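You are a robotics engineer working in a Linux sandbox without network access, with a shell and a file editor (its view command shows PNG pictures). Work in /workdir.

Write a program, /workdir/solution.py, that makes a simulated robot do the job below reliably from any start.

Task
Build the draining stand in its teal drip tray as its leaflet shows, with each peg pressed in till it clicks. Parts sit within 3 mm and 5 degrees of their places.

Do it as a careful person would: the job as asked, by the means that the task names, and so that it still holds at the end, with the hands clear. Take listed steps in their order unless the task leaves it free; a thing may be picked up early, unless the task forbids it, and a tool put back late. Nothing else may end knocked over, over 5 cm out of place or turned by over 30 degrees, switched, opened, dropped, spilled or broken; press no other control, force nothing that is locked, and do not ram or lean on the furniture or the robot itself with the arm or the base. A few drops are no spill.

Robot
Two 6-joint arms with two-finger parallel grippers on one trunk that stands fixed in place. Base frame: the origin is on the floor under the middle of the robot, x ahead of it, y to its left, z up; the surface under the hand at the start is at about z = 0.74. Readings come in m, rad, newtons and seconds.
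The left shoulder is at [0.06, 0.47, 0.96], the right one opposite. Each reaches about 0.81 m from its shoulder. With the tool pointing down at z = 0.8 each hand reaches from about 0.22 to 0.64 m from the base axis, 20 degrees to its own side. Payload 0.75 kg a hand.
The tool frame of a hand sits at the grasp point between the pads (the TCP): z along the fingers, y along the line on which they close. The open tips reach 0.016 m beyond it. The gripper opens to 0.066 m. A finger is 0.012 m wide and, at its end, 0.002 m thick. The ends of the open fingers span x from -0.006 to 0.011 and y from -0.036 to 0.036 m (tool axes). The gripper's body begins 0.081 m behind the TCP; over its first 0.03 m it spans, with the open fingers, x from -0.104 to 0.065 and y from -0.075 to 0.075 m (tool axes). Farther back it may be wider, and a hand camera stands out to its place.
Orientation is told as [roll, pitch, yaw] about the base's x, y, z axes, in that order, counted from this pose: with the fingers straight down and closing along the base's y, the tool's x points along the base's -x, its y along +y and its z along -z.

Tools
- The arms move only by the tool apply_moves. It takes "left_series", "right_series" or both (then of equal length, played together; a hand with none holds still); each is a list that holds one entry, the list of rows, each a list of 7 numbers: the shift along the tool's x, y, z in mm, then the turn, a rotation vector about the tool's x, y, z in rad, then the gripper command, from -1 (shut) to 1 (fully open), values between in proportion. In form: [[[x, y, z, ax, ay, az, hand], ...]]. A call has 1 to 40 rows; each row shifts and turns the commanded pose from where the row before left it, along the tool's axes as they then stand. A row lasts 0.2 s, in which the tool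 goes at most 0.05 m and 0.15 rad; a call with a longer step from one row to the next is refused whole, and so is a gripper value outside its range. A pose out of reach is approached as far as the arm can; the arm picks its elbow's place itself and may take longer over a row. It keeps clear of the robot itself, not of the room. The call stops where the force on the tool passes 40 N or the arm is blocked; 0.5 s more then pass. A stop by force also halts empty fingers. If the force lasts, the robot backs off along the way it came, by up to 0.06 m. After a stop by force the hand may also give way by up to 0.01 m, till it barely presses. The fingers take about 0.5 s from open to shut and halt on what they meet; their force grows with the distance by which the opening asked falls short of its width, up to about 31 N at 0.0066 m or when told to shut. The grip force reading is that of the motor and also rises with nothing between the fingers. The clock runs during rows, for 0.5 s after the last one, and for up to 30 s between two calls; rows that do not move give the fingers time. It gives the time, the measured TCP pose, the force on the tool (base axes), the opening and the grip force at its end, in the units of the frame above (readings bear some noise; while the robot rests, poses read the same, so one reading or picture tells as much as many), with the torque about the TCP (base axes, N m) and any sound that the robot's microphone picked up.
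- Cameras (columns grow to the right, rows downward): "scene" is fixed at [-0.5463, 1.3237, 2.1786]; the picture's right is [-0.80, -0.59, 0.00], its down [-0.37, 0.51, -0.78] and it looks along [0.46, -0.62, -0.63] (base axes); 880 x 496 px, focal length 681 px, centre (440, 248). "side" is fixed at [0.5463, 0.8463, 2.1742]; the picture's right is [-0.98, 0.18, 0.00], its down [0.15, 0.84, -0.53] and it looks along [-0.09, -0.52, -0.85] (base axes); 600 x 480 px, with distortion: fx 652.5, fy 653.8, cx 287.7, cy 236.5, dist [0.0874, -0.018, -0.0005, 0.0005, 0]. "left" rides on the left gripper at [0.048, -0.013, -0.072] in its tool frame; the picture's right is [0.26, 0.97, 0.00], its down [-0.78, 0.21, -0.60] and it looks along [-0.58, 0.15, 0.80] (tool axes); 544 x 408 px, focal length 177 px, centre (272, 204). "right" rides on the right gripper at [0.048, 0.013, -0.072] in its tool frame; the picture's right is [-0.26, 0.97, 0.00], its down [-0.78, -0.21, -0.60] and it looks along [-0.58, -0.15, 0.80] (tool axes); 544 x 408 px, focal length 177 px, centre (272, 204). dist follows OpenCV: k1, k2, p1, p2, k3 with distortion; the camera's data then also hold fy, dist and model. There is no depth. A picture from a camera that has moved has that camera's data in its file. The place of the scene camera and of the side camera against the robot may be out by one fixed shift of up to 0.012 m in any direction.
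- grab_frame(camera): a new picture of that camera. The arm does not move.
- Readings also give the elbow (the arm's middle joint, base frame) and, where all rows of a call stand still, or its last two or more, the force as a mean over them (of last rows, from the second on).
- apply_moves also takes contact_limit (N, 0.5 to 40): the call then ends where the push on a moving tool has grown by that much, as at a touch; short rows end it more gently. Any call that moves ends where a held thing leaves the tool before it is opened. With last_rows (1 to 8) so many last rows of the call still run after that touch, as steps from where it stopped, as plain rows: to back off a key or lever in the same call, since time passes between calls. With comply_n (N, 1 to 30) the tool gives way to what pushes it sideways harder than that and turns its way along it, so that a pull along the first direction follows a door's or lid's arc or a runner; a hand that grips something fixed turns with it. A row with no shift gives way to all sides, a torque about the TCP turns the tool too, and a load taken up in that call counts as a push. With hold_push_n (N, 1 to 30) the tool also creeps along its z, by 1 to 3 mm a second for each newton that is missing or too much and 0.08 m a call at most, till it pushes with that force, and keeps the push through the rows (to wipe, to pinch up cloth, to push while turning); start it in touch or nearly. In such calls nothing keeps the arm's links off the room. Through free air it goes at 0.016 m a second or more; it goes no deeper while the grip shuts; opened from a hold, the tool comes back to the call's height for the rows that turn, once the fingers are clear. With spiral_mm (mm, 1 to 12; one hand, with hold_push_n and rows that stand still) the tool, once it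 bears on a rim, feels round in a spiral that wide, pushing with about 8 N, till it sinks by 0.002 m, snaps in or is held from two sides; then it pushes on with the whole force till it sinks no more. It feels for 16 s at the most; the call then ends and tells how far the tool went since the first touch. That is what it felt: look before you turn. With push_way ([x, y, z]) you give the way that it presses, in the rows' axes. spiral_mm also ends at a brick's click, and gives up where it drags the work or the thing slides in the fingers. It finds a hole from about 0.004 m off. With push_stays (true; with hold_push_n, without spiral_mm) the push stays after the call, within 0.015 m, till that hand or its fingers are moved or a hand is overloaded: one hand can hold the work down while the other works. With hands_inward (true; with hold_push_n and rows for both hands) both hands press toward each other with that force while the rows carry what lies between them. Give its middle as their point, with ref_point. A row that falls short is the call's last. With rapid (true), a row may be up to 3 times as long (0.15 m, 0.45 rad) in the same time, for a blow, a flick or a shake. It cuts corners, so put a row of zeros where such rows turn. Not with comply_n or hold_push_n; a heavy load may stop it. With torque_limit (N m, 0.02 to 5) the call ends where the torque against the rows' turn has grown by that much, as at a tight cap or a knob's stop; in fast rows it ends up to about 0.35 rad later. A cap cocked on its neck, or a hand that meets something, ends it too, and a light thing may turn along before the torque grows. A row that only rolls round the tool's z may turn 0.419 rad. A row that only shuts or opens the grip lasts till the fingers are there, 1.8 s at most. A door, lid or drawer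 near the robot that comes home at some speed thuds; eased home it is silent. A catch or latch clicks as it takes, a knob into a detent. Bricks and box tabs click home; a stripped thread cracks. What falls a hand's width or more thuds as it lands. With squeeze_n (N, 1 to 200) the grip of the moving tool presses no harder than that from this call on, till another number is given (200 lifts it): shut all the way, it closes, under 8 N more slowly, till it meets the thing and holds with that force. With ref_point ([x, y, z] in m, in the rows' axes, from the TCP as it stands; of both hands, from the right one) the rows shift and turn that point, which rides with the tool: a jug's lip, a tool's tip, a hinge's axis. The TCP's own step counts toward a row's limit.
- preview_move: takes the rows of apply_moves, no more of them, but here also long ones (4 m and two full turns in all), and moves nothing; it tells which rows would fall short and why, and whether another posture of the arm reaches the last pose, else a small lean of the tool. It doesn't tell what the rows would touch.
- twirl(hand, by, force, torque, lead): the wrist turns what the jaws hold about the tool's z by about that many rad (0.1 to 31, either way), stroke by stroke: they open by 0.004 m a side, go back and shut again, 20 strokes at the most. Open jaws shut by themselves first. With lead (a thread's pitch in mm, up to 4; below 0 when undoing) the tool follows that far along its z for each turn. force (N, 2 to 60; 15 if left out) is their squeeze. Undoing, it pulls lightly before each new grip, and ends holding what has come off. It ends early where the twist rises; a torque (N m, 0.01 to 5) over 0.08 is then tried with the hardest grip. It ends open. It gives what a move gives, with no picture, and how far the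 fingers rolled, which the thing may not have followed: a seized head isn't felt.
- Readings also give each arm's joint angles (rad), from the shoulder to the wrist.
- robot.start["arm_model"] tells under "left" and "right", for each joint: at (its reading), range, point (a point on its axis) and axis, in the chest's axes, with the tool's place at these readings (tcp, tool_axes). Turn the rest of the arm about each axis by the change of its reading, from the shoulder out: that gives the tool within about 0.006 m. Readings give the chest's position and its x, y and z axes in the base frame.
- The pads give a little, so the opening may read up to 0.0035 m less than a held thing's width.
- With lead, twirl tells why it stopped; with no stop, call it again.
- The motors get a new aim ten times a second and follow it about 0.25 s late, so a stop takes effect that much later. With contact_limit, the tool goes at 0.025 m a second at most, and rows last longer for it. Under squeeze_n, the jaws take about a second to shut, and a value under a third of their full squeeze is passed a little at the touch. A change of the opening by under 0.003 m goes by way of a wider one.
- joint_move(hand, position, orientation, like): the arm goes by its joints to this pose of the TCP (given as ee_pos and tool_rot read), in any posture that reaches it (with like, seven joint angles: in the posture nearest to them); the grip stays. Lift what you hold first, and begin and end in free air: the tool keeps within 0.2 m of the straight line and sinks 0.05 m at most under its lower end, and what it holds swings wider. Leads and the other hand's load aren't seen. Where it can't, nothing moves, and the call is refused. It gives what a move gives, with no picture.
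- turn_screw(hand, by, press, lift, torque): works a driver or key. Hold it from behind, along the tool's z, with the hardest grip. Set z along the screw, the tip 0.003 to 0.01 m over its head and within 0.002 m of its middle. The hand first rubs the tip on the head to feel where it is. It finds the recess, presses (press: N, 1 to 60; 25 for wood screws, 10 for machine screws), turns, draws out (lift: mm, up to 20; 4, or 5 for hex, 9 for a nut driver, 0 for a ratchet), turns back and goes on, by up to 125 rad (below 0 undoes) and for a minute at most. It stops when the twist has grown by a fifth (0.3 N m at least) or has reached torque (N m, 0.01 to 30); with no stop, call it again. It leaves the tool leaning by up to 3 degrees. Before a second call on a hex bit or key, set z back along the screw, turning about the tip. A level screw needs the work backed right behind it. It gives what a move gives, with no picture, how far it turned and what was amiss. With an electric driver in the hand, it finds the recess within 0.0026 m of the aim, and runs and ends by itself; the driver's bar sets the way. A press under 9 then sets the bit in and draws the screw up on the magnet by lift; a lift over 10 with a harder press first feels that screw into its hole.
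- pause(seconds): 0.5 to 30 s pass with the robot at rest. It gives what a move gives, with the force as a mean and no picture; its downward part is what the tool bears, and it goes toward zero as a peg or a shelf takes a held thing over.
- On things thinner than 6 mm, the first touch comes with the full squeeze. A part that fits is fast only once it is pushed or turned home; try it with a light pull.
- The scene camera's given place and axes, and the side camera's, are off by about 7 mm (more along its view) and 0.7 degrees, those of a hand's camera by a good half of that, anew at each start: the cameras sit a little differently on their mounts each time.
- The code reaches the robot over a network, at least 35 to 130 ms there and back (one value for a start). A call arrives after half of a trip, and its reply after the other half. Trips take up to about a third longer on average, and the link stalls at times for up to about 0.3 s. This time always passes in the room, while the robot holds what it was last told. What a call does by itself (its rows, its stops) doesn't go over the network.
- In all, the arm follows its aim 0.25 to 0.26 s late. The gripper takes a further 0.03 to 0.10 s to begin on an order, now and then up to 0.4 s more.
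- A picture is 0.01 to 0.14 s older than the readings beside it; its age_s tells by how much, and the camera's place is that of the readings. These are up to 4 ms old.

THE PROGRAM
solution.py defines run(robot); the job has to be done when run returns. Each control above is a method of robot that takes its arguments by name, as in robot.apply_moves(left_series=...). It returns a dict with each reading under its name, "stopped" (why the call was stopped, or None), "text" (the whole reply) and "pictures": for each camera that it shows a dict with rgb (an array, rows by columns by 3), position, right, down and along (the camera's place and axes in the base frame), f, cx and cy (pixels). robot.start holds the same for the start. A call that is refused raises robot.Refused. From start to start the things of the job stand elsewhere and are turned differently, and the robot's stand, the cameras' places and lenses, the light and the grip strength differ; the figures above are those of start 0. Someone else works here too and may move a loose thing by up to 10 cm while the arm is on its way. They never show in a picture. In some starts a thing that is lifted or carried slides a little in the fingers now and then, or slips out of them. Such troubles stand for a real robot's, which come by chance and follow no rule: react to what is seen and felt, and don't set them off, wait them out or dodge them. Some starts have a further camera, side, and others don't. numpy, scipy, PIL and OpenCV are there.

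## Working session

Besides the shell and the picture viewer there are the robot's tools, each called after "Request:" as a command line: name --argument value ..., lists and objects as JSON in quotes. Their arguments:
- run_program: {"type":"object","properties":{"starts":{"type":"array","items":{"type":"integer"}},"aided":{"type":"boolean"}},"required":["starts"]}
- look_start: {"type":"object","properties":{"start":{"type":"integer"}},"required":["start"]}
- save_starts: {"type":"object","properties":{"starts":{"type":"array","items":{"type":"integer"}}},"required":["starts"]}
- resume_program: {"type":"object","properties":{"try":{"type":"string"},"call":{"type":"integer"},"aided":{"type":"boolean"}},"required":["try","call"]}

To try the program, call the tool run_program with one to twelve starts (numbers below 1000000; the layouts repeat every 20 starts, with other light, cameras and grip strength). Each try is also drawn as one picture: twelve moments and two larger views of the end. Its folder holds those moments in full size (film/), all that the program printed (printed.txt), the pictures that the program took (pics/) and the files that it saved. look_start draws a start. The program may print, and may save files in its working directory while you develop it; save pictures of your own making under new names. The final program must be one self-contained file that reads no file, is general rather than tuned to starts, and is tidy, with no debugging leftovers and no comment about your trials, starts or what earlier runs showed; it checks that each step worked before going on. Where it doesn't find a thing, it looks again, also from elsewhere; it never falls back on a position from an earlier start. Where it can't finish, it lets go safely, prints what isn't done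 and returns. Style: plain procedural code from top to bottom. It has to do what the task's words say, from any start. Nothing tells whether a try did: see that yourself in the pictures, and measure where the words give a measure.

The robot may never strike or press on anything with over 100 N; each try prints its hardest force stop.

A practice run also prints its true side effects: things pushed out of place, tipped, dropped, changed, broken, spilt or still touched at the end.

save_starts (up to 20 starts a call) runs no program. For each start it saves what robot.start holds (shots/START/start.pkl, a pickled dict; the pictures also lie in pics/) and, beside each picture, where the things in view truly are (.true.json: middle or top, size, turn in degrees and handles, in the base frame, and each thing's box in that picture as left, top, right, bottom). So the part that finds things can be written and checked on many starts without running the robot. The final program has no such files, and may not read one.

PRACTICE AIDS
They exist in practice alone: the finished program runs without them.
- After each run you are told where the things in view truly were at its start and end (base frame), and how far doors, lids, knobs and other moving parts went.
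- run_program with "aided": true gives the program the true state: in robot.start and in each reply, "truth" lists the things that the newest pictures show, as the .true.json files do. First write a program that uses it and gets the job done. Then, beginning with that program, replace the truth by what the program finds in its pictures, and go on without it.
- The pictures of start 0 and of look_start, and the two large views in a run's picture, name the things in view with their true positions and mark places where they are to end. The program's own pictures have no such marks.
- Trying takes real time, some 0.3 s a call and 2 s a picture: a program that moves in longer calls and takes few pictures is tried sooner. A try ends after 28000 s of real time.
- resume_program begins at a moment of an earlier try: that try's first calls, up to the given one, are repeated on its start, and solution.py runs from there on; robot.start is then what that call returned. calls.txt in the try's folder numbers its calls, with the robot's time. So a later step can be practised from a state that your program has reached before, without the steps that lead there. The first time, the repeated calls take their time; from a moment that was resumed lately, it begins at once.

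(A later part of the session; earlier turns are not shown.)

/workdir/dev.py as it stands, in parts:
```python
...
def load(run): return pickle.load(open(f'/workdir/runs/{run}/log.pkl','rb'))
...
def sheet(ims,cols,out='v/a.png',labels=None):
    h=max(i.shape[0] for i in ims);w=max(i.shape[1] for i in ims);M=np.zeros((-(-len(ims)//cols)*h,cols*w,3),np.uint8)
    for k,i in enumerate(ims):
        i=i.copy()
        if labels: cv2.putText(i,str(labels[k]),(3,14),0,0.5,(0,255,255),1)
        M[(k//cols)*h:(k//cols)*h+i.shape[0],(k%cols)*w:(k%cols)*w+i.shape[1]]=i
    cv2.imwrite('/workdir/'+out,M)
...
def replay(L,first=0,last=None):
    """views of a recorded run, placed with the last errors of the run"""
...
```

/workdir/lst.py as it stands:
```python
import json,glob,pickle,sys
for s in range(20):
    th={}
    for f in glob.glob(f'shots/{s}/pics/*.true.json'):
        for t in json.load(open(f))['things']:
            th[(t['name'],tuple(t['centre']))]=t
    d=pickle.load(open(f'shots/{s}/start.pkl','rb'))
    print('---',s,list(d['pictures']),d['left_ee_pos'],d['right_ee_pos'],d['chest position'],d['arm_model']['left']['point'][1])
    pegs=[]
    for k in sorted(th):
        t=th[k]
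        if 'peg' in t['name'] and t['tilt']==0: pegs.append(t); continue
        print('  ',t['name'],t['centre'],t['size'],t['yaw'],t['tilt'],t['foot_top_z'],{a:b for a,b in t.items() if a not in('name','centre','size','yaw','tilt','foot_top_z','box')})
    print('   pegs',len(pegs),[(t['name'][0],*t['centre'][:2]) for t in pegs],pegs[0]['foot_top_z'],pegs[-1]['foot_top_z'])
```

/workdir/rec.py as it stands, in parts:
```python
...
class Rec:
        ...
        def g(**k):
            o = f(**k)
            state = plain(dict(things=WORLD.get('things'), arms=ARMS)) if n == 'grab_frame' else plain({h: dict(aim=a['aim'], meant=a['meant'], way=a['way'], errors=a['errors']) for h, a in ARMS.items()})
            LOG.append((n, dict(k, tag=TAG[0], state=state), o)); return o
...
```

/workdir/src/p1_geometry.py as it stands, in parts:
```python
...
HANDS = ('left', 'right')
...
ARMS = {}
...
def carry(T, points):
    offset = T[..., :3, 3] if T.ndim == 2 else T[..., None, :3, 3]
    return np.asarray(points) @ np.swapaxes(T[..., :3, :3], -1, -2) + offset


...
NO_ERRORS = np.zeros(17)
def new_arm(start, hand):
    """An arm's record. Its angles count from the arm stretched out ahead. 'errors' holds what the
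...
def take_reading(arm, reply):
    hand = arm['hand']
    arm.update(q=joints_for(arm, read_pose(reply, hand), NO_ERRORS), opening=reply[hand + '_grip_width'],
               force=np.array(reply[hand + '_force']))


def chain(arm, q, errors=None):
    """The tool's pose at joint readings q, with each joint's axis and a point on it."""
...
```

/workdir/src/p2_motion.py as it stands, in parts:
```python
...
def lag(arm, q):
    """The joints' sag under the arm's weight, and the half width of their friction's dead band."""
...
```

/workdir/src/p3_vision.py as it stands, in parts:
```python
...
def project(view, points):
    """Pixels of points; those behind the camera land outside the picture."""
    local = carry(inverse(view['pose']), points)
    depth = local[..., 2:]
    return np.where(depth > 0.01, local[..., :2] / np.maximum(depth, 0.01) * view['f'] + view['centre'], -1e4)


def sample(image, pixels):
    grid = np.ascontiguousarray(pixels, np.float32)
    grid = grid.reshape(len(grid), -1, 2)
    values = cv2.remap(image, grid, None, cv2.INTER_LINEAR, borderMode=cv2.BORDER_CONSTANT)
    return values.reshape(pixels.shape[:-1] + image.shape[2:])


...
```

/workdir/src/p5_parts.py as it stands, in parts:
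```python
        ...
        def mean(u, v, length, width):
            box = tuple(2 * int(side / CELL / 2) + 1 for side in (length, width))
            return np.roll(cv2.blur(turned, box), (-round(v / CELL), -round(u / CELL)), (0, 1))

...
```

```bash
cd /workdir; cat src/p5_parts.py src/p6_looking.py; cat e1.py rec.py build.sh dev.py t11.py
```

```text
# ---------------------------------------------------------------- finding parts

CELL = 0.002
PLAN = np.mgrid[0.12:0.86:CELL, -0.56:0.66:CELL].T
HALF_TURN = np.radians(np.arange(0, 180, 2))
LYING = (0.012, 0.008, 0.008, 0.2, 0.08, 0.05)
STANDING = (0.006, 0.006, 0.003, 0.01, 0.01, 0.001)


def plan_view(views, height, layer=lambda view: view['image']):
    """A layer of the pictures as seen from above at one height, blended."""
    points = np.dstack([PLAN, np.full(PLAN.shape[:2], height)]).astype(np.float32)
    total, weights = 0, 0
    for view in views:
        pixels, rays = project(view, points), view['pose'][:3, 3].astype(np.float32) - points
        weight = (sample(view['free'], pixels) > 2) * rays[..., 2] ** 2 * 0.01 / (rays ** 2).sum(2) ** 2.5
        total, weights = total + np.atleast_3d(sample(layer(view), pixels)) * weight[..., None], weights + weight
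    return (total / (weights[..., None] + 1e-3)).astype(np.float32)


def search_plan(image, yaws, rate):
    """For each cell, the best rating over all headings, and that heading. rate is handed a function
    that gives the image's means over a box at (u, v) of some length and width, in the turned axes."""
    rows, columns = image.shape[:2]
    best, best_yaw = np.full((rows, columns), -np.inf), np.zeros((rows, columns))
    for yaw in yaws:
        c, s = abs(np.cos(yaw)), abs(np.sin(yaw))
        extent = (int(columns * c + rows * s), int(columns * s + rows * c))
        warp = cv2.getRotationMatrix2D((columns / 2, rows / 2), np.degrees(yaw), 1)
        warp[:, 2] += (np.array(extent) - (columns, rows)) / 2
        turned = cv2.warpAffine(image, warp, extent, borderMode=cv2.BORDER_REPLICATE)

        def mean(u, v, length, width):
            box = tuple(2 * int(side / CELL / 2) + 1 for side in (length, width))
            return np.roll(cv2.blur(turned, box), (-round(v / CELL), -round(u / CELL)), (0, 1))

        rating = cv2.warpAffine(rate(mean), warp, (columns, rows), flags=cv2.INTER_LINEAR | cv2.WARP_INVERSE_MAP)
        best_yaw[rating > best] = yaw
        best = np.maximum(best, rating)
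    return best, best_yaw


def peaks(rating, yaws, least, length, width, count):
    """The best cells as (rating, x, y, heading), each ruling out a strip around itself."""
    rating, found = rating.copy(), []
    while len(found) < count and rating.max() > least:
        cell = np.unravel_index(rating.argmax(), rating.shape)
        found.append((rating[cell], *PLAN[cell], yaws[cell]))
        local = np.abs((PLAN - PLAN[cell]) @ spin(2, yaws[cell])[:2, :2])
        rating[(local[..., 0] < length / 2) & (local[..., 1] < width / 2)] = -np.inf
    return found


def find_leaflet(views):
    """The leaflet, by the line where its white foot meets the table; or None."""
    image = plan_view(views, TABLE + 0.002)
    white = np.clip(4 * (image.min(2) / (image.max(2) + 0.15) - 0.42), 0, 1) * (image.min(2) > 0.35)

    def rate(mean):
        beside = mean(0.012, 0.235, 0.014, 0.03) + mean(0.012, -0.235, 0.014, 0.03)
        return mean(0.009, 0, 0.012, 0.41) - mean(-0.009, 0, 0.012, 0.41) - 0.15 * beside

    rating, yaws = search_plan(white.astype(np.float32), np.radians(np.arange(-50, 51)), rate)
    rating[(PLAN[..., 0] < 0.4) | (np.abs(PLAN[..., 1]) > 0.4)] = 0
    for rated, x, y, yaw in peaks(rating, yaws, 0.35, 1, 1, 1):
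        return dict(kind='leaflet', pose=flat_pose(x, y, TABLE, yaw) @ pose(turn=spin(1, 0.46)), met=rated)
    return None


def best_views(thing, views, count):
    points = carry(thing['pose'], np.linspace(*SHAPES[thing['kind']]['bounds'], 7))
    worth = [np.mean((sample(view['free'], project(view, points)) > 4) / size(points - view['pose'][:3, 3]) ** 2)
             for view in views]
    return [views[i] for i in np.argsort(worth)[::-1][:count] if worth[i] > 0]


def overlaps(thing, others):
    points = carry(thing['pose'], load_balls(thing['kind'], np.eye(4))[:, :3])
    return any((box_gaps(other, points) < 0.001).sum() > 3 for other in others if other['kind'] != 'tray')


def choose(guesses, wanted, others, least):
    """The guesses that fit best, of the kinds wanted and not where something else is."""
    wanted, chosen = list(wanted), []
    for guess in sorted(guesses, key=lambda guess: (0.5 - guess['met']) * SHAPES[guess['kind']]['radius']):
        if guess['met'] > least and not overlaps(guess, others + chosen) and guess['kind'] in wanted:
            wanted.remove(guess['kind'])
            chosen.append(guess)
    return chosen


def find_standing_pegs(views, wanted, others):
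    """Pegs in the holder show as spots that no picture sees blue."""
    def blue(view):
        return (view['image'][..., 2] > 0.95 * view['image'][..., 0]).astype(np.float32) * (1 - view['teal'])

    share = (plan_view(views, PEG_FOOT + 0.022, blue) + plan_view(views, PEG_FOOT + 0.032, blue))[..., 0] / 2
    around = np.min([np.roll(cv2.blur(share, (5, 5)), shift, (0, 1))
                     for shift in ((9, 0), (-9, 0), (0, 9), (0, -9))], 0)
    rating = 0.5 * around + 0.5 * cv2.blur(share, (19, 19)) - 2.5 * cv2.blur(share, (3, 3))
    guesses = []
    for _, x, y, _ in peaks(rating, np.zeros(rating.shape), 0.1, 0.04, 0.04, 14):
        for kind in PEGS:
            guess = dict(kind=kind, pose=pose((x, y, PEG_FOOT)), sunk=True)
            guesses.append(fit(guess, best_views(guess, views, 10), STANDING, (4, 2, 2), others))
    note('pegs', [(g['kind'][0], round(g['met'], 2)) for g in guesses])
    return choose(guesses, wanted, others, 0.5)


def spread_of(thing, spread):
    """A spread given along and across a part's length, put in the order of its own axes."""
    return np.array(spread)[[2, 1, 0, 5, 4, 3]] if thing['kind'] in PEGS else np.array(spread)


def resting_poses(kind, x, y, top, yaw):
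    """The ways in which a part may lie with the middle of its upper side there."""
    if kind in PEGS:
        return [flat_pose(x, y, top - PEG_RADIUS, yaw + turn) @ pose(turn=spin(1, np.pi / 2))
                @ pose((0, 0, -(PEGS[kind] + TENON) / 2)) for turn in (0, np.pi)]
    return [flat_pose(x, y, top - (WIDTH if roll % 2 else BARS[kind]['height']) / 2, yaw)
            @ pose(turn=spin(0, roll * np.pi / 2)) for roll in range(4)]


def find_lying(views, wanted, others):
    """Parts that lie about show from above as bright strips with darker borders."""
    lengths = {kind: PEGS[kind] - TENON if kind in PEGS else BARS[kind]['length'] for kind in wanted}
    tops = (0.020, 0.027, 0.035) if all(kind in BARS for kind in wanted) else (0.012, 0.020, 0.028, 0.036, 0.05)
    images = np.array([plan_view(views, TABLE + top) for top in tops])
    wooden = np.array([cv2.blur(image[..., 0] - 1.15 * image[..., 2], (3, 3)) > 0.05 for image in images])
    guesses = []
    for length in sorted(set(lengths.values()), reverse=True):
        kinds = [kind for kind in lengths if lengths[kind] == length]
        width, border = (0.008, 0.010) if kinds[0] in PEGS else (0.016, 0.016)

        def rate(mean):
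            halves = [(u, mean(u, 0, length / 2 - 0.004, width)) for u in (-length / 4, length / 4)]
            sides = sum(np.tanh(5 * (inside - mean(u, v, length / 2, 0.004)))
                        for u, inside in halves for v in (-border, border))
            ends = sum(np.tanh(5 * (mean(u - 0.006 * np.sign(u), 0, 0.004, width)
                                    - mean(u + 0.006 * np.sign(u), 0, 0.004, width))) for u in (-length / 2, length / 2))
            return (sides + 0.7 * ends) / 5.4

        ratings, yaws = np.swapaxes([search_plan(np.log(image[..., 0] + 0.05), HALF_TURN, rate)
                                     for image in images], 0, 1)
        ratings *= wooden
        level = ratings.argmax(0)
        tried = 0
        for rated, x, y, yaw in peaks(ratings.max(0), np.take_along_axis(yaws, level[None], 0)[0], 0.3, 1.2 * length, 0.03, 30):
            top = TABLE + tops[level.flat[size(PLAN - (x, y)).argmin()]]
            ways = [dict(kind=kind, pose=T) for kind in kinds for T in resting_poses(kind, x, y, top, yaw)]
            if tried < 8 and not overlaps(ways[0], others + [guess for guess in guesses if guess['met'] > 0.8]):
                near = best_views(ways[0], views, 6)
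                guesses += [fit(way, near, spread_of(way, LYING), (6, 4, 2, 2), others) for way in ways]
                tried += 1
                note(kinds, np.round([rated, x, y, top, np.degrees(yaw)], 3).tolist(), [round(w['met'], 2) for w in guesses[-len(ways):]])
    return choose(guesses, wanted, others, 0.6)


# ---------------------------------------------------------------- looking around

def look(arm):
    picture = WORLD['robot'].grab_frame(camera=arm['hand'])['pictures'][arm['hand']]
    return make_view(picture, arm)


def viewpoints(arm, points, lowest, count=400):
    """Clear postures with the hand somewhere over the points."""
    chance, tries = WORLD['chance'], 30 * count
    places = chance.uniform([*(points.min(0)[:2] - 0.12), lowest], [*(points.max(0)[:2] + 0.12), lowest + 0.16], (tries, 3))
    turns = rotation(chance.normal(0, (0.35, 0.35, 0), (tries, 3))) @ spin(2, chance.uniform(-np.pi, np.pi, tries))
    q = joints_for(arm, pose(places, turns @ DOWN))
    q = q[(room(q) > 0.08) & (np.abs(q[:, 3]) < 1.4) & (places[:, 0] > 0.17) & (np.abs(places[:, 1] - 0.05) < 0.52)]
    return q[:2 * count][clearance(arm, q[:2 * count]) > 0.035][:count]


def sight_quality(arm, q, points):
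    """How well the hand's camera sees each point from each posture: near, steep and past the fingers."""
    eyes = tool_pose(arm, q) @ eye_in_tool(arm)
    free = cv2.erode(np.pad(~finger_mask(arm), 1).astype(np.float32), np.ones((15, 15)))[1:-1, 1:-1]
    rays = eyes[:, None, :3, 3] - points
    shown = sample(free, project(dict(arm['lens'], pose=eyes), points))
    return shown * np.maximum(unit(rays)[..., 2], 0) * (0.22 / np.maximum(size(rays), 0.19)) ** 2


def visit(arm, postures):
    """Takes a picture from each of the postures that can be reached, nearest first."""
    postures = list(postures)
    while postures:
        goal = postures.pop(int(np.argmin([size((q - arm['q']) * (2, 2, 1, 1, 1, 0.7)) for q in postures])))
        if find_route(arm, goal) is not None:
            travel(arm, goal)
            yield look(arm)


def survey(arm, points, count, lowest=0.86):
    """Pictures that together show the points well."""
    q = viewpoints(arm, points, lowest)
    if len(q) == 0:
        return []
    quality, seen, chosen = sight_quality(arm, q, points), np.zeros(len(points)), []
    for _ in range(min(count, len(q))):
        gain = -np.exp(-(seen + quality)).sum(1)
        gain[chosen] = -np.inf
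        chosen.append(int(gain.argmax()))
        seen += quality[chosen[-1]]
    return list(visit(arm, q[chosen]))


def table_points(x, y):
    grid = np.mgrid[x[0]:x[1]:0.03, y[0]:y[1]:0.03].reshape(2, -1).T
    return np.c_[grid, np.full(len(grid), TABLE + 0.02)]


def park(arm):
    """Takes the hand up and to its own side."""
    side = np.sign(arm['shoulder'][1])
    goal = joints_for(arm, pose((0.29, 0.44 * side, 1.02), DOWN))
    if np.abs(goal - arm['q']).max() > 0.1:
        travel(arm, goal)


def telling_postures(arm, tray, count):
    """Postures from which sightings of the tray tell most about the arm's errors."""
    rim = carry(tray['pose'], SHAPES['tray']['edges'][::6, :3])
    q = viewpoints(arm, rim, 0.87, 1500)
    quality = sight_quality(arm, q, rim)
    worth = quality.mean(1) * (quality > 0).mean(1) ** 3
    best = np.argsort(-worth)[:len(q) // 4]
    effects = np.array([error_effect(arm, each, arm['errors'], tray['pose'][:3, 3])[1] for each in q[best]])
    effects = np.concatenate([effects, np.tile(-np.eye(6)[:, (0, 1, 5)], (len(best), 1, 1))], 2)
    effects *= np.sqrt(worth[best, None, None]) / np.array([0.0005] * 3 + [0.002] * 3)[:, None]
    gains, known, chosen = np.swapaxes(effects, 1, 2) @ effects, np.diag(np.r_[ERROR_SPREAD, 1, 1, 1] ** -2.0), []
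    for _ in range(count):
        merit = np.linalg.slogdet(known + gains)[1]
        merit[chosen] = -np.inf
        chosen.append(int(merit.argmax()))
        known = known + gains[chosen[-1]]
    return q[best[chosen]]


def calibrate(tray):
    """Measures both arms' errors on the tray and returns the pictures taken since it last moved."""
    sightings = []
    for arm in ARMS.values():
        park(partner(arm))
        for count in (5, 7, 5, 5):
            for view in visit(arm, telling_postures(arm, tray, count)):
                sighting = sight_tray(view, tray)
                sightings += [sighting] if sighting else []
            if not sightings:
                continue
            result = solve_errors(sightings, 0)
            if (result['misses'] > 6).sum() > 1:
                result = min((solve_errors(sightings, at) for at in range(len(sightings))), key=lambda r: r['cost'])
            tray['pose'] = result['tray']
            for each, errors in zip(ARMS.values(), result['errors']):
                each['errors'] = errors
            if sum(s['view']['arm'] is arm and miss < 6 for s, miss in zip(sightings, result['misses'])) >= 10:
                break
        else:
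            raise Trouble('the %s arm could not measure itself on the tray' % arm['hand'])
    views = [sighting['view'] for sighting in sightings[result['moved_at']:]]
    for view in views:
        place_view(view)
    note('calibration', result['moved_at'], result['misses'], result['errors'] * 1000, tray['pose'][:2, 3] * 1000, np.degrees(heading(tray['pose'])))
    return views


def begin(robot):
    WORLD.update(robot=robot, chance=np.random.default_rng(1), things=[])
    ARMS.update({hand: new_arm(robot.start, hand) for hand in HANDS})
    tray = spot_tray([make_view(p) for p in robot.start['pictures'].values()])
    far = corners(tray)[:, 0].max()
    WORLD['things'] = [tray, dict(kind='beyond', pose=pose((far + 0.04, 0, TABLE), spin(1, 0.3))), dict(kind='peg zone', pose=pose((0, 0, TABLE)))]
    return tray


def run(robot):
    tray = begin(robot)
    TAG[0] = 'cal'
    calibrate(tray)
    TAG[0] = 'survey'
    survey(ARMS['right'], table_points((0.24, 0.68), (-0.48, -0.05)), 6, 0.9)
    park(ARMS['right'])
    arm = ARMS['left']
    survey(arm, table_points((0.22, 0.70), (-0.1, 0.58)), 10)


# ---- development only
import pickle, time, traceback
np.set_printoptions(linewidth=220, suppress=True, precision=1)
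LOG = []
TAG = [None]
def note(*a):
    print('[%d]' % len(LOG), *[np.round(x, 2) if isinstance(x, (float, np.floating)) else x for x in a], flush=True)
def plain(o):
    if isinstance(o, dict): return {k: plain(v) for k, v in o.items() if k not in ('information', 'views')}
    if isinstance(o, (list, tuple)): return [plain(v) for v in o]
    return o.copy() if isinstance(o, np.ndarray) else o
class Rec:
    def __init__(s, robot):
        s.r = robot; LOG.append(('start', {}, robot.start)); s.start = robot.start; s.Refused = robot.Refused
    def __getattr__(s, n):
        f = getattr(s.r, n)
        def g(**k):
            o = f(**k)
            state = plain(dict(things=WORLD.get('things'), arms=ARMS)) if n == 'grab_frame' else plain({h: dict(aim=a['aim'], meant=a['meant'], way=a['way'], errors=a['errors']) for h, a in ARMS.items()})
            LOG.append((n, dict(k, tag=TAG[0], state=state), o)); return o
        return g
_run = run
def run(robot):
    t0 = time.process_time()
    try: _run(Rec(robot))
    except Exception: print(traceback.format_exc())
    finally:
        pickle.dump(LOG, open('log.pkl', 'wb'))
        print('cpu %.0f calls %d pictures %d' % (time.process_time() - t0, len(LOG), sum(l[0] == 'grab_frame' for l in LOG)))
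#!/bin/bash
# build.sh [experiment file]: development build with recording
cd /workdir; cat src/p*.py $1 rec.py > solution.py; python3 -c "import ast;ast.parse(open('solution.py').read())"; wc -l solution.py
# offline helpers
import pickle,glob,sys,time
import numpy as np,cv2
np.set_printoptions(linewidth=200,suppress=True,precision=2)
for _f in sorted(glob.glob('/workdir/src/p*.py')): exec(compile(open(_f).read(),_f,'exec'))
def load(run): return pickle.load(open(f'/workdir/runs/{run}/log.pkl','rb'))
def draw(view,things,others=(),sc=2,rot=True,reach=3,crop=None):
    im=np.clip(view['image']*200,0,255).astype(np.uint8)[...,::-1].copy()
    im[(view['free']<=0),2]+=40
    im=cv2.resize(im,None,fx=sc,fy=sc,interpolation=cv2.INTER_CUBIC)
    for t in things:
        P,S=edge_marks(t,view,[o for o in others if o is not t])
        if not len(P): continue
        px,n=edge_pixels(t,view,P)
        f,sh=find_edges(view,S,px,n,reach)
        for p,a,b in zip(px,f,sh):
            c=(0,255,0) if abs(a)<0.9 and b>0.012 else (0,0,255)
            cv2.circle(im,tuple(int(x) for x in np.round(((p+0.5)*sc-0.5)*16)),int(16*max(0.6,sc*0.35)),c,-1,cv2.LINE_AA,4)
    if crop: im=im[int(crop[1]*sc):int(crop[3]*sc),int(crop[0]*sc):int(crop[2]*sc)]
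    return im[::-1,::-1].copy() if rot else im
def sheet(ims,cols,out='v/a.png',labels=None):
    h=max(i.shape[0] for i in ims);w=max(i.shape[1] for i in ims);M=np.zeros((-(-len(ims)//cols)*h,cols*w,3),np.uint8)
    for k,i in enumerate(ims):
        i=i.copy()
        if labels: cv2.putText(i,str(labels[k]),(3,14),0,0.5,(0,255,255),1)
        M[(k//cols)*h:(k//cols)*h+i.shape[0],(k%cols)*w:(k%cols)*w+i.shape[1]]=i
    cv2.imwrite('/workdir/'+out,M)
def views_of(L):
    for h in HANDS: ARMS[h]=new_arm(L[0][2],h)
    V=[]
    for i,(n,k,r) in enumerate(L):
        if n=='grab_frame':
            c=k['camera'];V.append(make_view(r['pictures'][c],ARMS.get(c)));V[-1]['call']=i;V[-1]['tag']=k.get('tag')
        elif 'left_ee_pos' in r:
            for h in HANDS: take_reading(ARMS[h],r)
    return V
import json
def replay(L,first=0,last=None):
    """views of a recorded run, placed with the last errors of the run"""
    for h in HANDS: ARMS[h]=new_arm(L[0][2],h);ARMS[h]['errors']=[l for l in L if l[0]=='apply_moves'][-1][1]['state'][h]['errors']
    V=[]
    for i,(n,k,r) in enumerate(L[:last]):
        if n=='grab_frame':
            if i<first: continue
            c=k['camera'];V.append(make_view(r['pictures'][c],ARMS.get(c)));V[-1].update(call=i,tag=k.get('tag'),state=k['state'])
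        elif 'left_ee_pos' in r:
            for h in HANDS: take_reading(ARMS[h],r)
    return V
def truth(s):
    th={}
    for f in glob.glob(f'/workdir/shots/{s%20}/pics/*.true.json'):
        for t in json.load(open(f))['things']: th[(t['name'],tuple(t['centre']))]=t
    return list(th.values())
SURVEYS=['008_start0','008_start1','008_start2']+['010_start%d'%s for s in (24,29,31,32,33,34,35)]
def note(*a): print(*a)
from dev import *
import dev
if len(sys.argv)!=2: dev.note=lambda *a:0
for run in sys.argv[1:] or SURVEYS:
    V=replay(load(run));T=truth(int(run.split('start')[1]));t0=time.time()
    tray=V[-1]['state']['things'][0]
    lf=find_leaflet(V);t1=time.time()
    pegs=find_standing_pegs(V,['long peg']*2+['short peg']*8,[]);t2=time.time()
    bars=find_lying(V,['bearer']*2+['plate rail']*2+['cup rail'],[lf]);t3=time.time()
    print(run,'leaflet',lf['pose'][:2,3],np.round([np.degrees(heading(lf['pose'])),lf['met']],2),np.round([t1-t0,t2-t1,t3-t2],1))
    out=[]
    for p in bars+pegs:
        t=min(T,key=lambda t:size(middle(p)-t['centre']));e=(middle(p)-t['centre'])*1000
        ok=p['kind'] in t['name'] and size(e)<10
        if p['kind'] in BARS: print('   ',p['kind'],ok,e.round(1),'met %.2f'%p['met'],'tilt %.0f'%np.degrees(np.arccos(p['pose'][2,2])),t['tilt'])
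        else: out.append('%s%.2f%s'%(p['kind'][0],p['met'],'' if ok else '!!'))
    print('   ',len(bars),len(pegs),*out)
    pickle.dump(dict(tray=tray,leaflet=lf,pegs=pegs,bars=bars),open(f'v/w_{run}.pkl','wb'))
```

View /workdir/start0/pics/000_side.png

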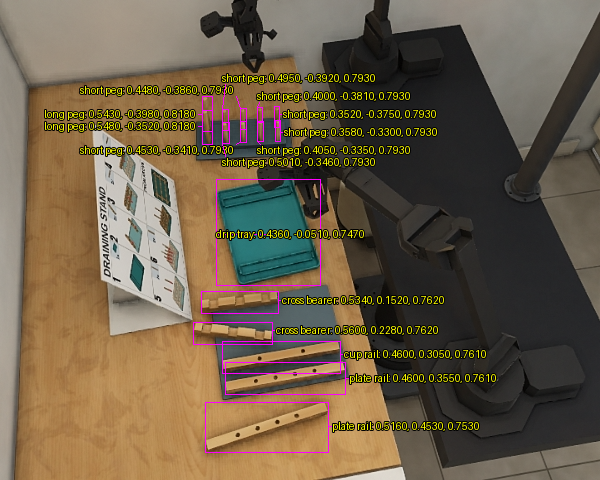

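```bash
cd /workdir; python3 lst.py | cut -c1-260 | head -60; ls v/*.pkl; ls runs
```

```text
--- 0 ['scene', 'right', 'left', 'side'] [0.3492, 0.0488, 0.9783] [0.4106, -0.384, 1.0152] [0.0, -0.0, 0.9599] [0.06, 0.47, 0.0]
   cross bearer [0.534, 0.152, 0.762] [0.18, 0.02, 0.028] 177.0 0 [0.748, 0.776] {}
   cross bearer [0.56, 0.228, 0.762] [0.18, 0.02, 0.028] -18.0 0 [0.748, 0.776] {}
   cup rail [0.46, 0.305, 0.761] [0.266, 0.02, 0.026] 0.0 0 [0.748, 0.774] {}
   drip tray [0.436, -0.051, 0.747] [0.29, 0.21, 0.014] -86.0 0 [0.74, 0.754] {}
   plate rail [0.46, 0.355, 0.761] [0.266, 0.02, 0.026] 0.0 0 [0.748, 0.774] {}
   plate rail [0.516, 0.453, 0.753] [0.266, 0.02, 0.026] 7.0 0 [0.74, 0.766] {}
   pegs 10 [('l', 0.543, -0.398), ('l', 0.548, -0.352), ('s', 0.352, -0.375), ('s', 0.358, -0.33), ('s', 0.4, -0.381), ('s', 0.405, -0.335), ('s', 0.448, -0.386), ('s', 0.453, -0.341), ('s', 0.495, -0.392), ('s', 0.501, -0.346)] [0.75, 0.887] [0.75, 0.837]
--- 1 ['scene', 'right', 'left', 'side'] [0.2863, 0.042, 1.0659] [0.4265, -0.3483, 1.0604] [-0.0, -0.0001, 0.9601] [0.06, 0.47, 0.0]
   cross bearer [0.435, 0.245, 0.762] [0.18, 0.02, 0.028] 4.0 0 [0.748, 0.776] {}
   cross bearer [0.554, -0.019, 0.754] [0.18, 0.02, 0.028] 86.0 0 [0.74, 0.768] {}
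   cup rail [0.428, 0.345, 0.761] [0.266, 0.02, 0.026] 4.0 0 [0.748, 0.774] {}
   drip tray [0.399, -0.001, 0.747] [0.29, 0.21, 0.014] 93.0 0 [0.74, 0.754] {}
   plate rail [0.431, 0.295, 0.761] [0.266, 0.02, 0.026] 4.0 0 [0.748, 0.774] {}
   plate rail [0.463, 0.456, 0.75] [0.266, 0.02, 0.026] 14.0 90 [0.74, 0.76] {}
   pegs 10 [('l', 0.49, -0.36), ('l', 0.502, -0.316), ('s', 0.305, -0.306), ('s', 0.318, -0.262), ('s', 0.351, -0.32), ('s', 0.364, -0.275), ('s', 0.397, -0.333), ('s', 0.41, -0.289), ('s', 0.444, -0.346), ('s', 0.456, -0.302)] [0.75, 0.887] [0.75, 0.837]
--- 2 ['scene', 'right', 'left', 'side'] [0.3501, 0.0346, 0.9528] [0.4063, -0.3374, 1.084] [0.0001, -0.0, 0.9601] [0.06, 0.47, 0.0]
   cross bearer [0.314, 0.073, 0.754] [0.18, 0.02, 0.028] -96.0 0 [0.74, 0.768] {}
   cross bearer [0.455, 0.214, 0.762] [0.18, 0.02, 0.028] -3.0 0 [0.748, 0.776] {}
   cup rail [0.462, 0.363, 0.761] [0.266, 0.02, 0.026] -3.0 0 [0.748, 0.774] {}
   drip tray [0.475, -0.016, 0.747] [0.29, 0.21, 0.014] -84.0 0 [0.74, 0.754] {}
   plate rail [0.46, 0.314, 0.761] [0.266, 0.02, 0.026] -3.0 0 [0.748, 0.774] {}
   plate rail [0.505, 0.442, 0.759] [0.266, 0.02, 0.026] -169.0 9 [0.74, 0.779] {}
   pegs 10 [('l', 0.54, -0.251), ('l', 0.547, -0.296), ('s', 0.35, -0.279), ('s', 0.357, -0.324), ('s', 0.398, -0.272), ('s', 0.405, -0.317), ('s', 0.445, -0.265), ('s', 0.452, -0.31), ('s', 0.493, -0.258), ('s', 0.5, -0.303)] [0.75, 0.887] [0.75, 0.837]
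--- 3 ['scene', 'right', 'left', 'side'] [0.3519, 0.0177, 0.9941] [0.4136, -0.4014, 1.0132] [-0.0002, 0.0001, 0.9601] [0.06, 0.47, 0.0]
   cross bearer [0.433, 0.188, 0.762] [0.18, 0.02, 0.028] 3.0 0 [0.748, 0.776] {}
   cross bearer [0.436, 0.138, 0.762] [0.18, 0.02, 0.028] 3.0 0 [0.748, 0.776] {}
   cup rail [0.427, 0.288, 0.761] [0.266, 0.02, 0.026] 3.0 0 [0.748, 0.774] {}
   drip tray [0.459, -0.1, 0.747] [0.29, 0.21, 0.014] -23.0 0 [0.74, 0.754] {}
   plate rail [0.43, 0.238, 0.761] [0.266, 0.02, 0.026] 3.0 0 [0.748, 0.774] {}
   plate rail [0.491, 0.423, 0.753] [0.266, 0.02, 0.026] -166.0 0 [0.74, 0.766] {}
   pegs 10 [('l', 0.552, -0.358), ('l', 0.554, -0.404), ('s', 0.36, -0.366), ('s', 0.362, -0.412), ('s', 0.408, -0.364), ('s', 0.41, -0.41), ('s', 0.456, -0.362), ('s', 0.458, -0.408), ('s', 0.504, -0.36), ('s', 0.506, -0.406)] [0.75, 0.887] [0.75, 0.837]
--- 4 ['scene', 'right', 'left', 'side'] [0.3522, 0.0054, 0.9771] [0.3463, -0.3568, 1.026] [-0.0001, -0.0001, 0.96] [0.06, 0.47, 0.0]
   cross bearer [0.308, -0.07, 0.754] [0.18, 0.02, 0.028] -76.0 0 [0.74, 0.768] {}
   cross bearer [0.46, 0.155, 0.762] [0.18, 0.02, 0.028] 0.0 0 [0.748, 0.776] {}
   cup rail [0.46, 0.255, 0.761] [0.266, 0.02, 0.026] 0.0 0 [0.748, 0.774] {}
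   drip tray [0.499, -0.094, 0.747] [0.29, 0.21, 0.014] -86.0 0 [0.74, 0.754] {}
   plate rail [0.439, 0.4, 0.757] [0.266, 0.02, 0.026] 46.0 2 [0.74, 0.775] {}
   plate rail [0.46, 0.205, 0.761] [0.266, 0.02, 0.026] 0.0 0 [0.748, 0.774] {}
   pegs 10 [('l', 0.542, -0.4), ('l', 0.548, -0.355), ('s', 0.352, -0.375), ('s', 0.358, -0.329), ('s', 0.399, -0.381), ('s', 0.406, -0.335), ('s', 0.447, -0.387), ('s', 0.453, -0.342), ('s', 0.495, -0.394), ('s', 0.501, -0.348)] [0.75, 0.887] [0.75, 0.837]
--- 5 ['scene', 'right', 'left', 'side'] [0.351, 0.0267, 0.9525] [0.4013, -0.4154, 1.0412] [0.0, -0.0001, 0.9599] [0.06, 0.47, 0.0]
   cross bearer [0.46, 0.155, 0.762] [0.18, 0.02, 0.028] 0.0 0 [0.748, 0.776] {}
   cross bearer [0.46, 0.205, 0.762] [0.18, 0.02, 0.028] 0.0 0 [0.748, 0.776] {}
   cup rail [0.561, 0.317, 0.761] [0.266, 0.02, 0.026] -176.0 0 [0.748, 0.774] {}
   drip tray [0.437, -0.074, 0.747] [0.29, 0.21, 0.014] -70.0 0 [0.74, 0.754] {}
   plate rail [0.429, 0.442, 0.753] [0.266, 0.02, 0.026] 7.0 0 [0.74, 0.766] {}
   plate rail [0.46, 0.255, 0.761] [0.266, 0.02, 0.026] 0.0 0 [0.748, 0.774] {}
   pegs 10 [('l', 0.552, -0.39), ('l', 0.554, -0.345), ('s', 0.36, -0.382), ('s', 0.362, -0.336), ('s', 0.408, -0.384), ('s', 0.41, -0.338), ('s', 0.456, -0.386), ('s', 0.458, -0.34), ('s', 0.504, -0.388), ('s', 0.506, -0.342)] [0.75, 0.887] [0.75, 0.837]
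--- 6 ['scene', 'right', 'left', 'side'] [0.3517, -0.0139, 0.9519] [0.3746, -0.3831, 1.0772] [-0.0, -0.0, 0.9599] [0.06, 0.47, 0.0]
   cross bearer [0.29, 0.043, 0.758] [0.18, 0.02, 0.028] 84.0 3 [0.74, 0.776] {}
   cross bearer [0.431, 0.191, 0.762] [0.18, 0.02, 0.028] -1.0 0 [0.748, 0.776] {}
   cup rail [0.455, 0.456, 0.753] [0.266, 0.02, 0.026] 5.0 0 [0.74, 0.766] {}
   drip tray [0.461, -0.086, 0.747] [0.29, 0.21, 0.014] -88.0 0 [0.74, 0.754] {}
   plate rail [0.433, 0.341, 0.761] [0.266, 0.02, 0.026] -1.0 0 [0.748, 0.774] {}
   plate rail [0.5, 0.264, 0.761] [0.266, 0.02, 0.026] -164.0 0 [0.748, 0.774] {}
   pegs 10 [('l', 0.555, -0.376), ('l', 0.555, -0.33), ('s', 0.363, -0.375), ('s', 0.363, -0.329), ('s', 0.411, -0.375), ('s', 0.411, -0.329), ('s', 0.459, -0.376), ('s', 0.459, -0.33), ('s', 0.507, -0.376), ('s', 0.507, -0.33)] [0.75, 0.887] [0.75, 0.837]
--- 7 ['scene', 'right', 'left', 'side'] [0.3513, 0.0355, 0.9898] [0.3781, -0.3074, 1.0004] [-0.0, 0.0, 0.96] [0.06, 0.47, 0.0]
   cross bearer [0.392, 0.159, 0.762] [0.18, 0.02, 0.028] 7.0 0 [0.748, 0.776] {}
   cross bearer [0.443, 0.211, 0.762] [0.18, 0.02, 0.028] -6.0 0 [0.748, 0.776] {}
   cup rail [0.454, 0.31, 0.761] [0.266, 0.02, 0.026] -6.0 0 [0.748, 0.774] {}
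v/004_start25_ba.pkl
v/004_start25_m.pkl
v/cal_004_start13.pkl
v/cal_004_start25.pkl
v/cal_004_start3.pkl
v/cal_007_start25.pkl
v/hull.pkl
v/p25.pkl
v/t25.pkl
v/w25.pkl
v/w_008_start0.pkl
v/w_008_start1.pkl
v/w_008_start2.pkl
v/w_010_start24.pkl
v/w_010_start29.pkl
v/w_010_start31.pkl
v/w_010_start32.pkl
v/w_010_start33.pkl
v/w_010_start34.pkl
v/w_010_start35.pkl
002_start0
003_start3
004_start13
004_start25
004_start3
005_start103
005_start108
005_start112
006_start103
007_start25
008_start0
008_start1
008_start2
009_start5
010_start24
010_start29
010_start31
010_start32
010_start33
010_start34
010_start35Exception ignored on flushing sys.stdout:
BrokenPipeError: [Errno 32] Broken pipe
```

```bash
cd /workdir; cat > t12.py <<'EOF'
from dev import *
for run in ['010_start24','010_start31','009_start5']:
    L=load(run)
    for h in HANDS: ARMS[h]=new_arm(L[0][2],h)
    for h in HANDS:
        X=[];Y=[]
        a=ARMS[h]
        for n,k,r in L:
            if n=='apply_moves' and h+'_series' in k and not r['stopped']:
                take_reading(a,r);T,ax,pv=chain(a,a['q'],NO_ERRORS)
                J=np.c_[np.cross(ax,T[:3,3]-pv),ax]
                tau=J@np.r_[r[h+'_force'],r[h+'_ft_torque']]
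                X.append(k['state'][h]['aim']-a['q']-lag(a,a['q'])[0]);Y.append(tau)
        X=np.array(X);Y=np.array(Y)
        if len(X)<5: continue
        print(run,h,len(X),'K',np.array([np.polyfit(X[:,j],Y[:,j],1)[0] for j in range(6)]),'corr',np.array([np.corrcoef(X[:,j],Y[:,j])[0,1] for j in range(6)]),'|tau|',np.abs(Y).mean(0),'|lag|',np.abs(X).mean(0)*1000)
r=L[5][2];print({k:v for k,v in r.items() if k not in('pictures',)})
EOF
python3 t12.py
```

```text
010_start24 left 23 K [   3.5     3.87 -136.78  -18.94   43.76   -8.39] corr [ 0.02  0.07 -0.58 -0.55  0.15 -0.69] |tau| [0.8  0.58 1.83 0.17 1.46 0.09] |lag| [ 4.58 11.03  6.75  5.67  4.44  6.06]
010_start24 right 21 K [  1.8    5.44 -26.28  -0.6   49.3   -0.17] corr [ 0.08  0.29 -0.47 -0.08  0.5  -0.28] |tau| [0.7  0.39 1.94 0.23 1.33 0.09] |lag| [12.12 16.43 17.07 15.21  8.52 42.48]
010_start31 left 24 K [ -37.48   -3.43 -169.71   -5.1   109.83   -4.77] corr [-0.37 -0.04 -0.87 -0.15  0.46 -0.45] |tau| [0.45 0.69 2.08 0.19 1.22 0.07] |lag| [ 5.54 10.97 10.07  5.61  4.46  5.57]
010_start31 right 21 K [-20.2   -8.17 -87.46 -10.27   4.11  -7.38] corr [-0.33 -0.13 -0.49 -0.21  0.03 -0.75] |tau| [0.45 0.46 1.75 0.24 1.1  0.08] |lag| [6.61 9.3  9.24 4.99 6.3  7.27]
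{'stopped': None, 'text': 'time_s: 8.0\nleft_ee_pos: [0.2914, 0.4411, 1.0185]\nleft_tool_rot: [0.002, 0.005, -0.002]\nleft_force: [3.0, -1.8, 2.0]\nleft_ft_torque: [0.1, 0.05, 0.03]\nleft_grip_width: 0.0661\nleft_grasp_force: 0.1\nleft_joint angles: [0.126, -0.401, 0.0, 2.11, 0.0, 1.44, 0.122]\nleft_elbow: [-0.0025, 0.4778, 1.2577]\nright_ee_pos: [0.4167, -0.0672, 0.7902]\nright_tool_rot: [0.005, -0.272, 0.893]\nright_force: [-3.7, -3.2, 1.6]\nright_ft_torque: [-0.1, 0.02, 0.0]\nright_grip_width: 0.0661\nright_grasp_force: 0.2\nright_joint angles: [0.84, 0.693, 0.0, 1.48, 0.031, 0.698, -0.077]\nright_elbow: [0.2179, -0.2911, 1.1534]\nchest position: [0.0, -0.0001, 0.9599]\nchest axes: [[1.0, 0.0, 0.0], [0.0, 1.0, 0.0], [0.0, 0.0, 1.0]]', 'time_s': 8.0, 'left_ee_pos': [0.2914, 0.4411, 1.0185], 'left_tool_rot': [0.002, 0.005, -0.002], 'left_force': [3.0, -1.8, 2.0], 'left_ft_torque': [0.1, 0.05, 0.03], 'left_grip_width': 0.0661, 'left_grasp_force': 0.1, 'left_joint angles': [0.126, -0.401, 0.0, 2.11, 0.0, 1.44, 0.122], 'left_elbow': [-0.0025, 0.4778, 1.2577], 'right_ee_pos': [0.4167, -0.0672, 0.7902], 'right_tool_rot': [0.005, -0.272, 0.893], 'right_force': [-3.7, -3.2, 1.6], 'right_ft_torque': [-0.1, 0.02, 0.0], 'right_grip_width': 0.0661, 'right_grasp_force': 0.2, 'right_joint angles': [0.84, 0.693, 0.0, 1.48, 0.031, 0.698, -0.077], 'right_elbow': [0.2179, -0.2911, 1.1534], 'chest position': [0.0, -0.0001, 0.9599], 'chest axes': [[1.0, 0.0, 0.0], [0.0, 1.0, 0.0], [0.0, 0.0, 1.0]]}
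```

```bash
cd /workdir; cat > t13.py <<'EOF'
from dev import *
L=load('010_start31');V=replay(L);tray=V[-1]['state']['things'][0]
ims=[]
for zz in (0.004,0.012):
    x,y=np.meshgrid(np.arange(-0.16,0.16,0.0004),np.arange(-0.12,0.12,0.0004))
    P=carry(tray['pose'],np.dstack([x,y,np.full(x.shape,zz)]).reshape(-1,3)).reshape(x.shape+(3,))
    tot=0;W=0
    for v in V[:24]:
        px=project(v,P);r=v['pose'][:3,3]-P
        w=(sample(v['free'],px)>2)*(r[...,2]**2/(r**2).sum(2)**1.5*0.15)**6
        tot=tot+sample(v['image'],px)*w[...,None];W=W+w
    im=tot/(W[...,None]+1e-9);g=im[...,1]
    ims.append(np.clip((g-np.percentile(g[100:-100,100:-100],1))/(np.percentile(g[60:-60,60:-60],99.5)-np.percentile(g[100:-100,100:-100],1))*220+10,0,255).astype(np.uint8)[...,None].repeat(3,2))
sheet(ims,2)
EOF
python3 t13.py
```

```text
(no output)
```

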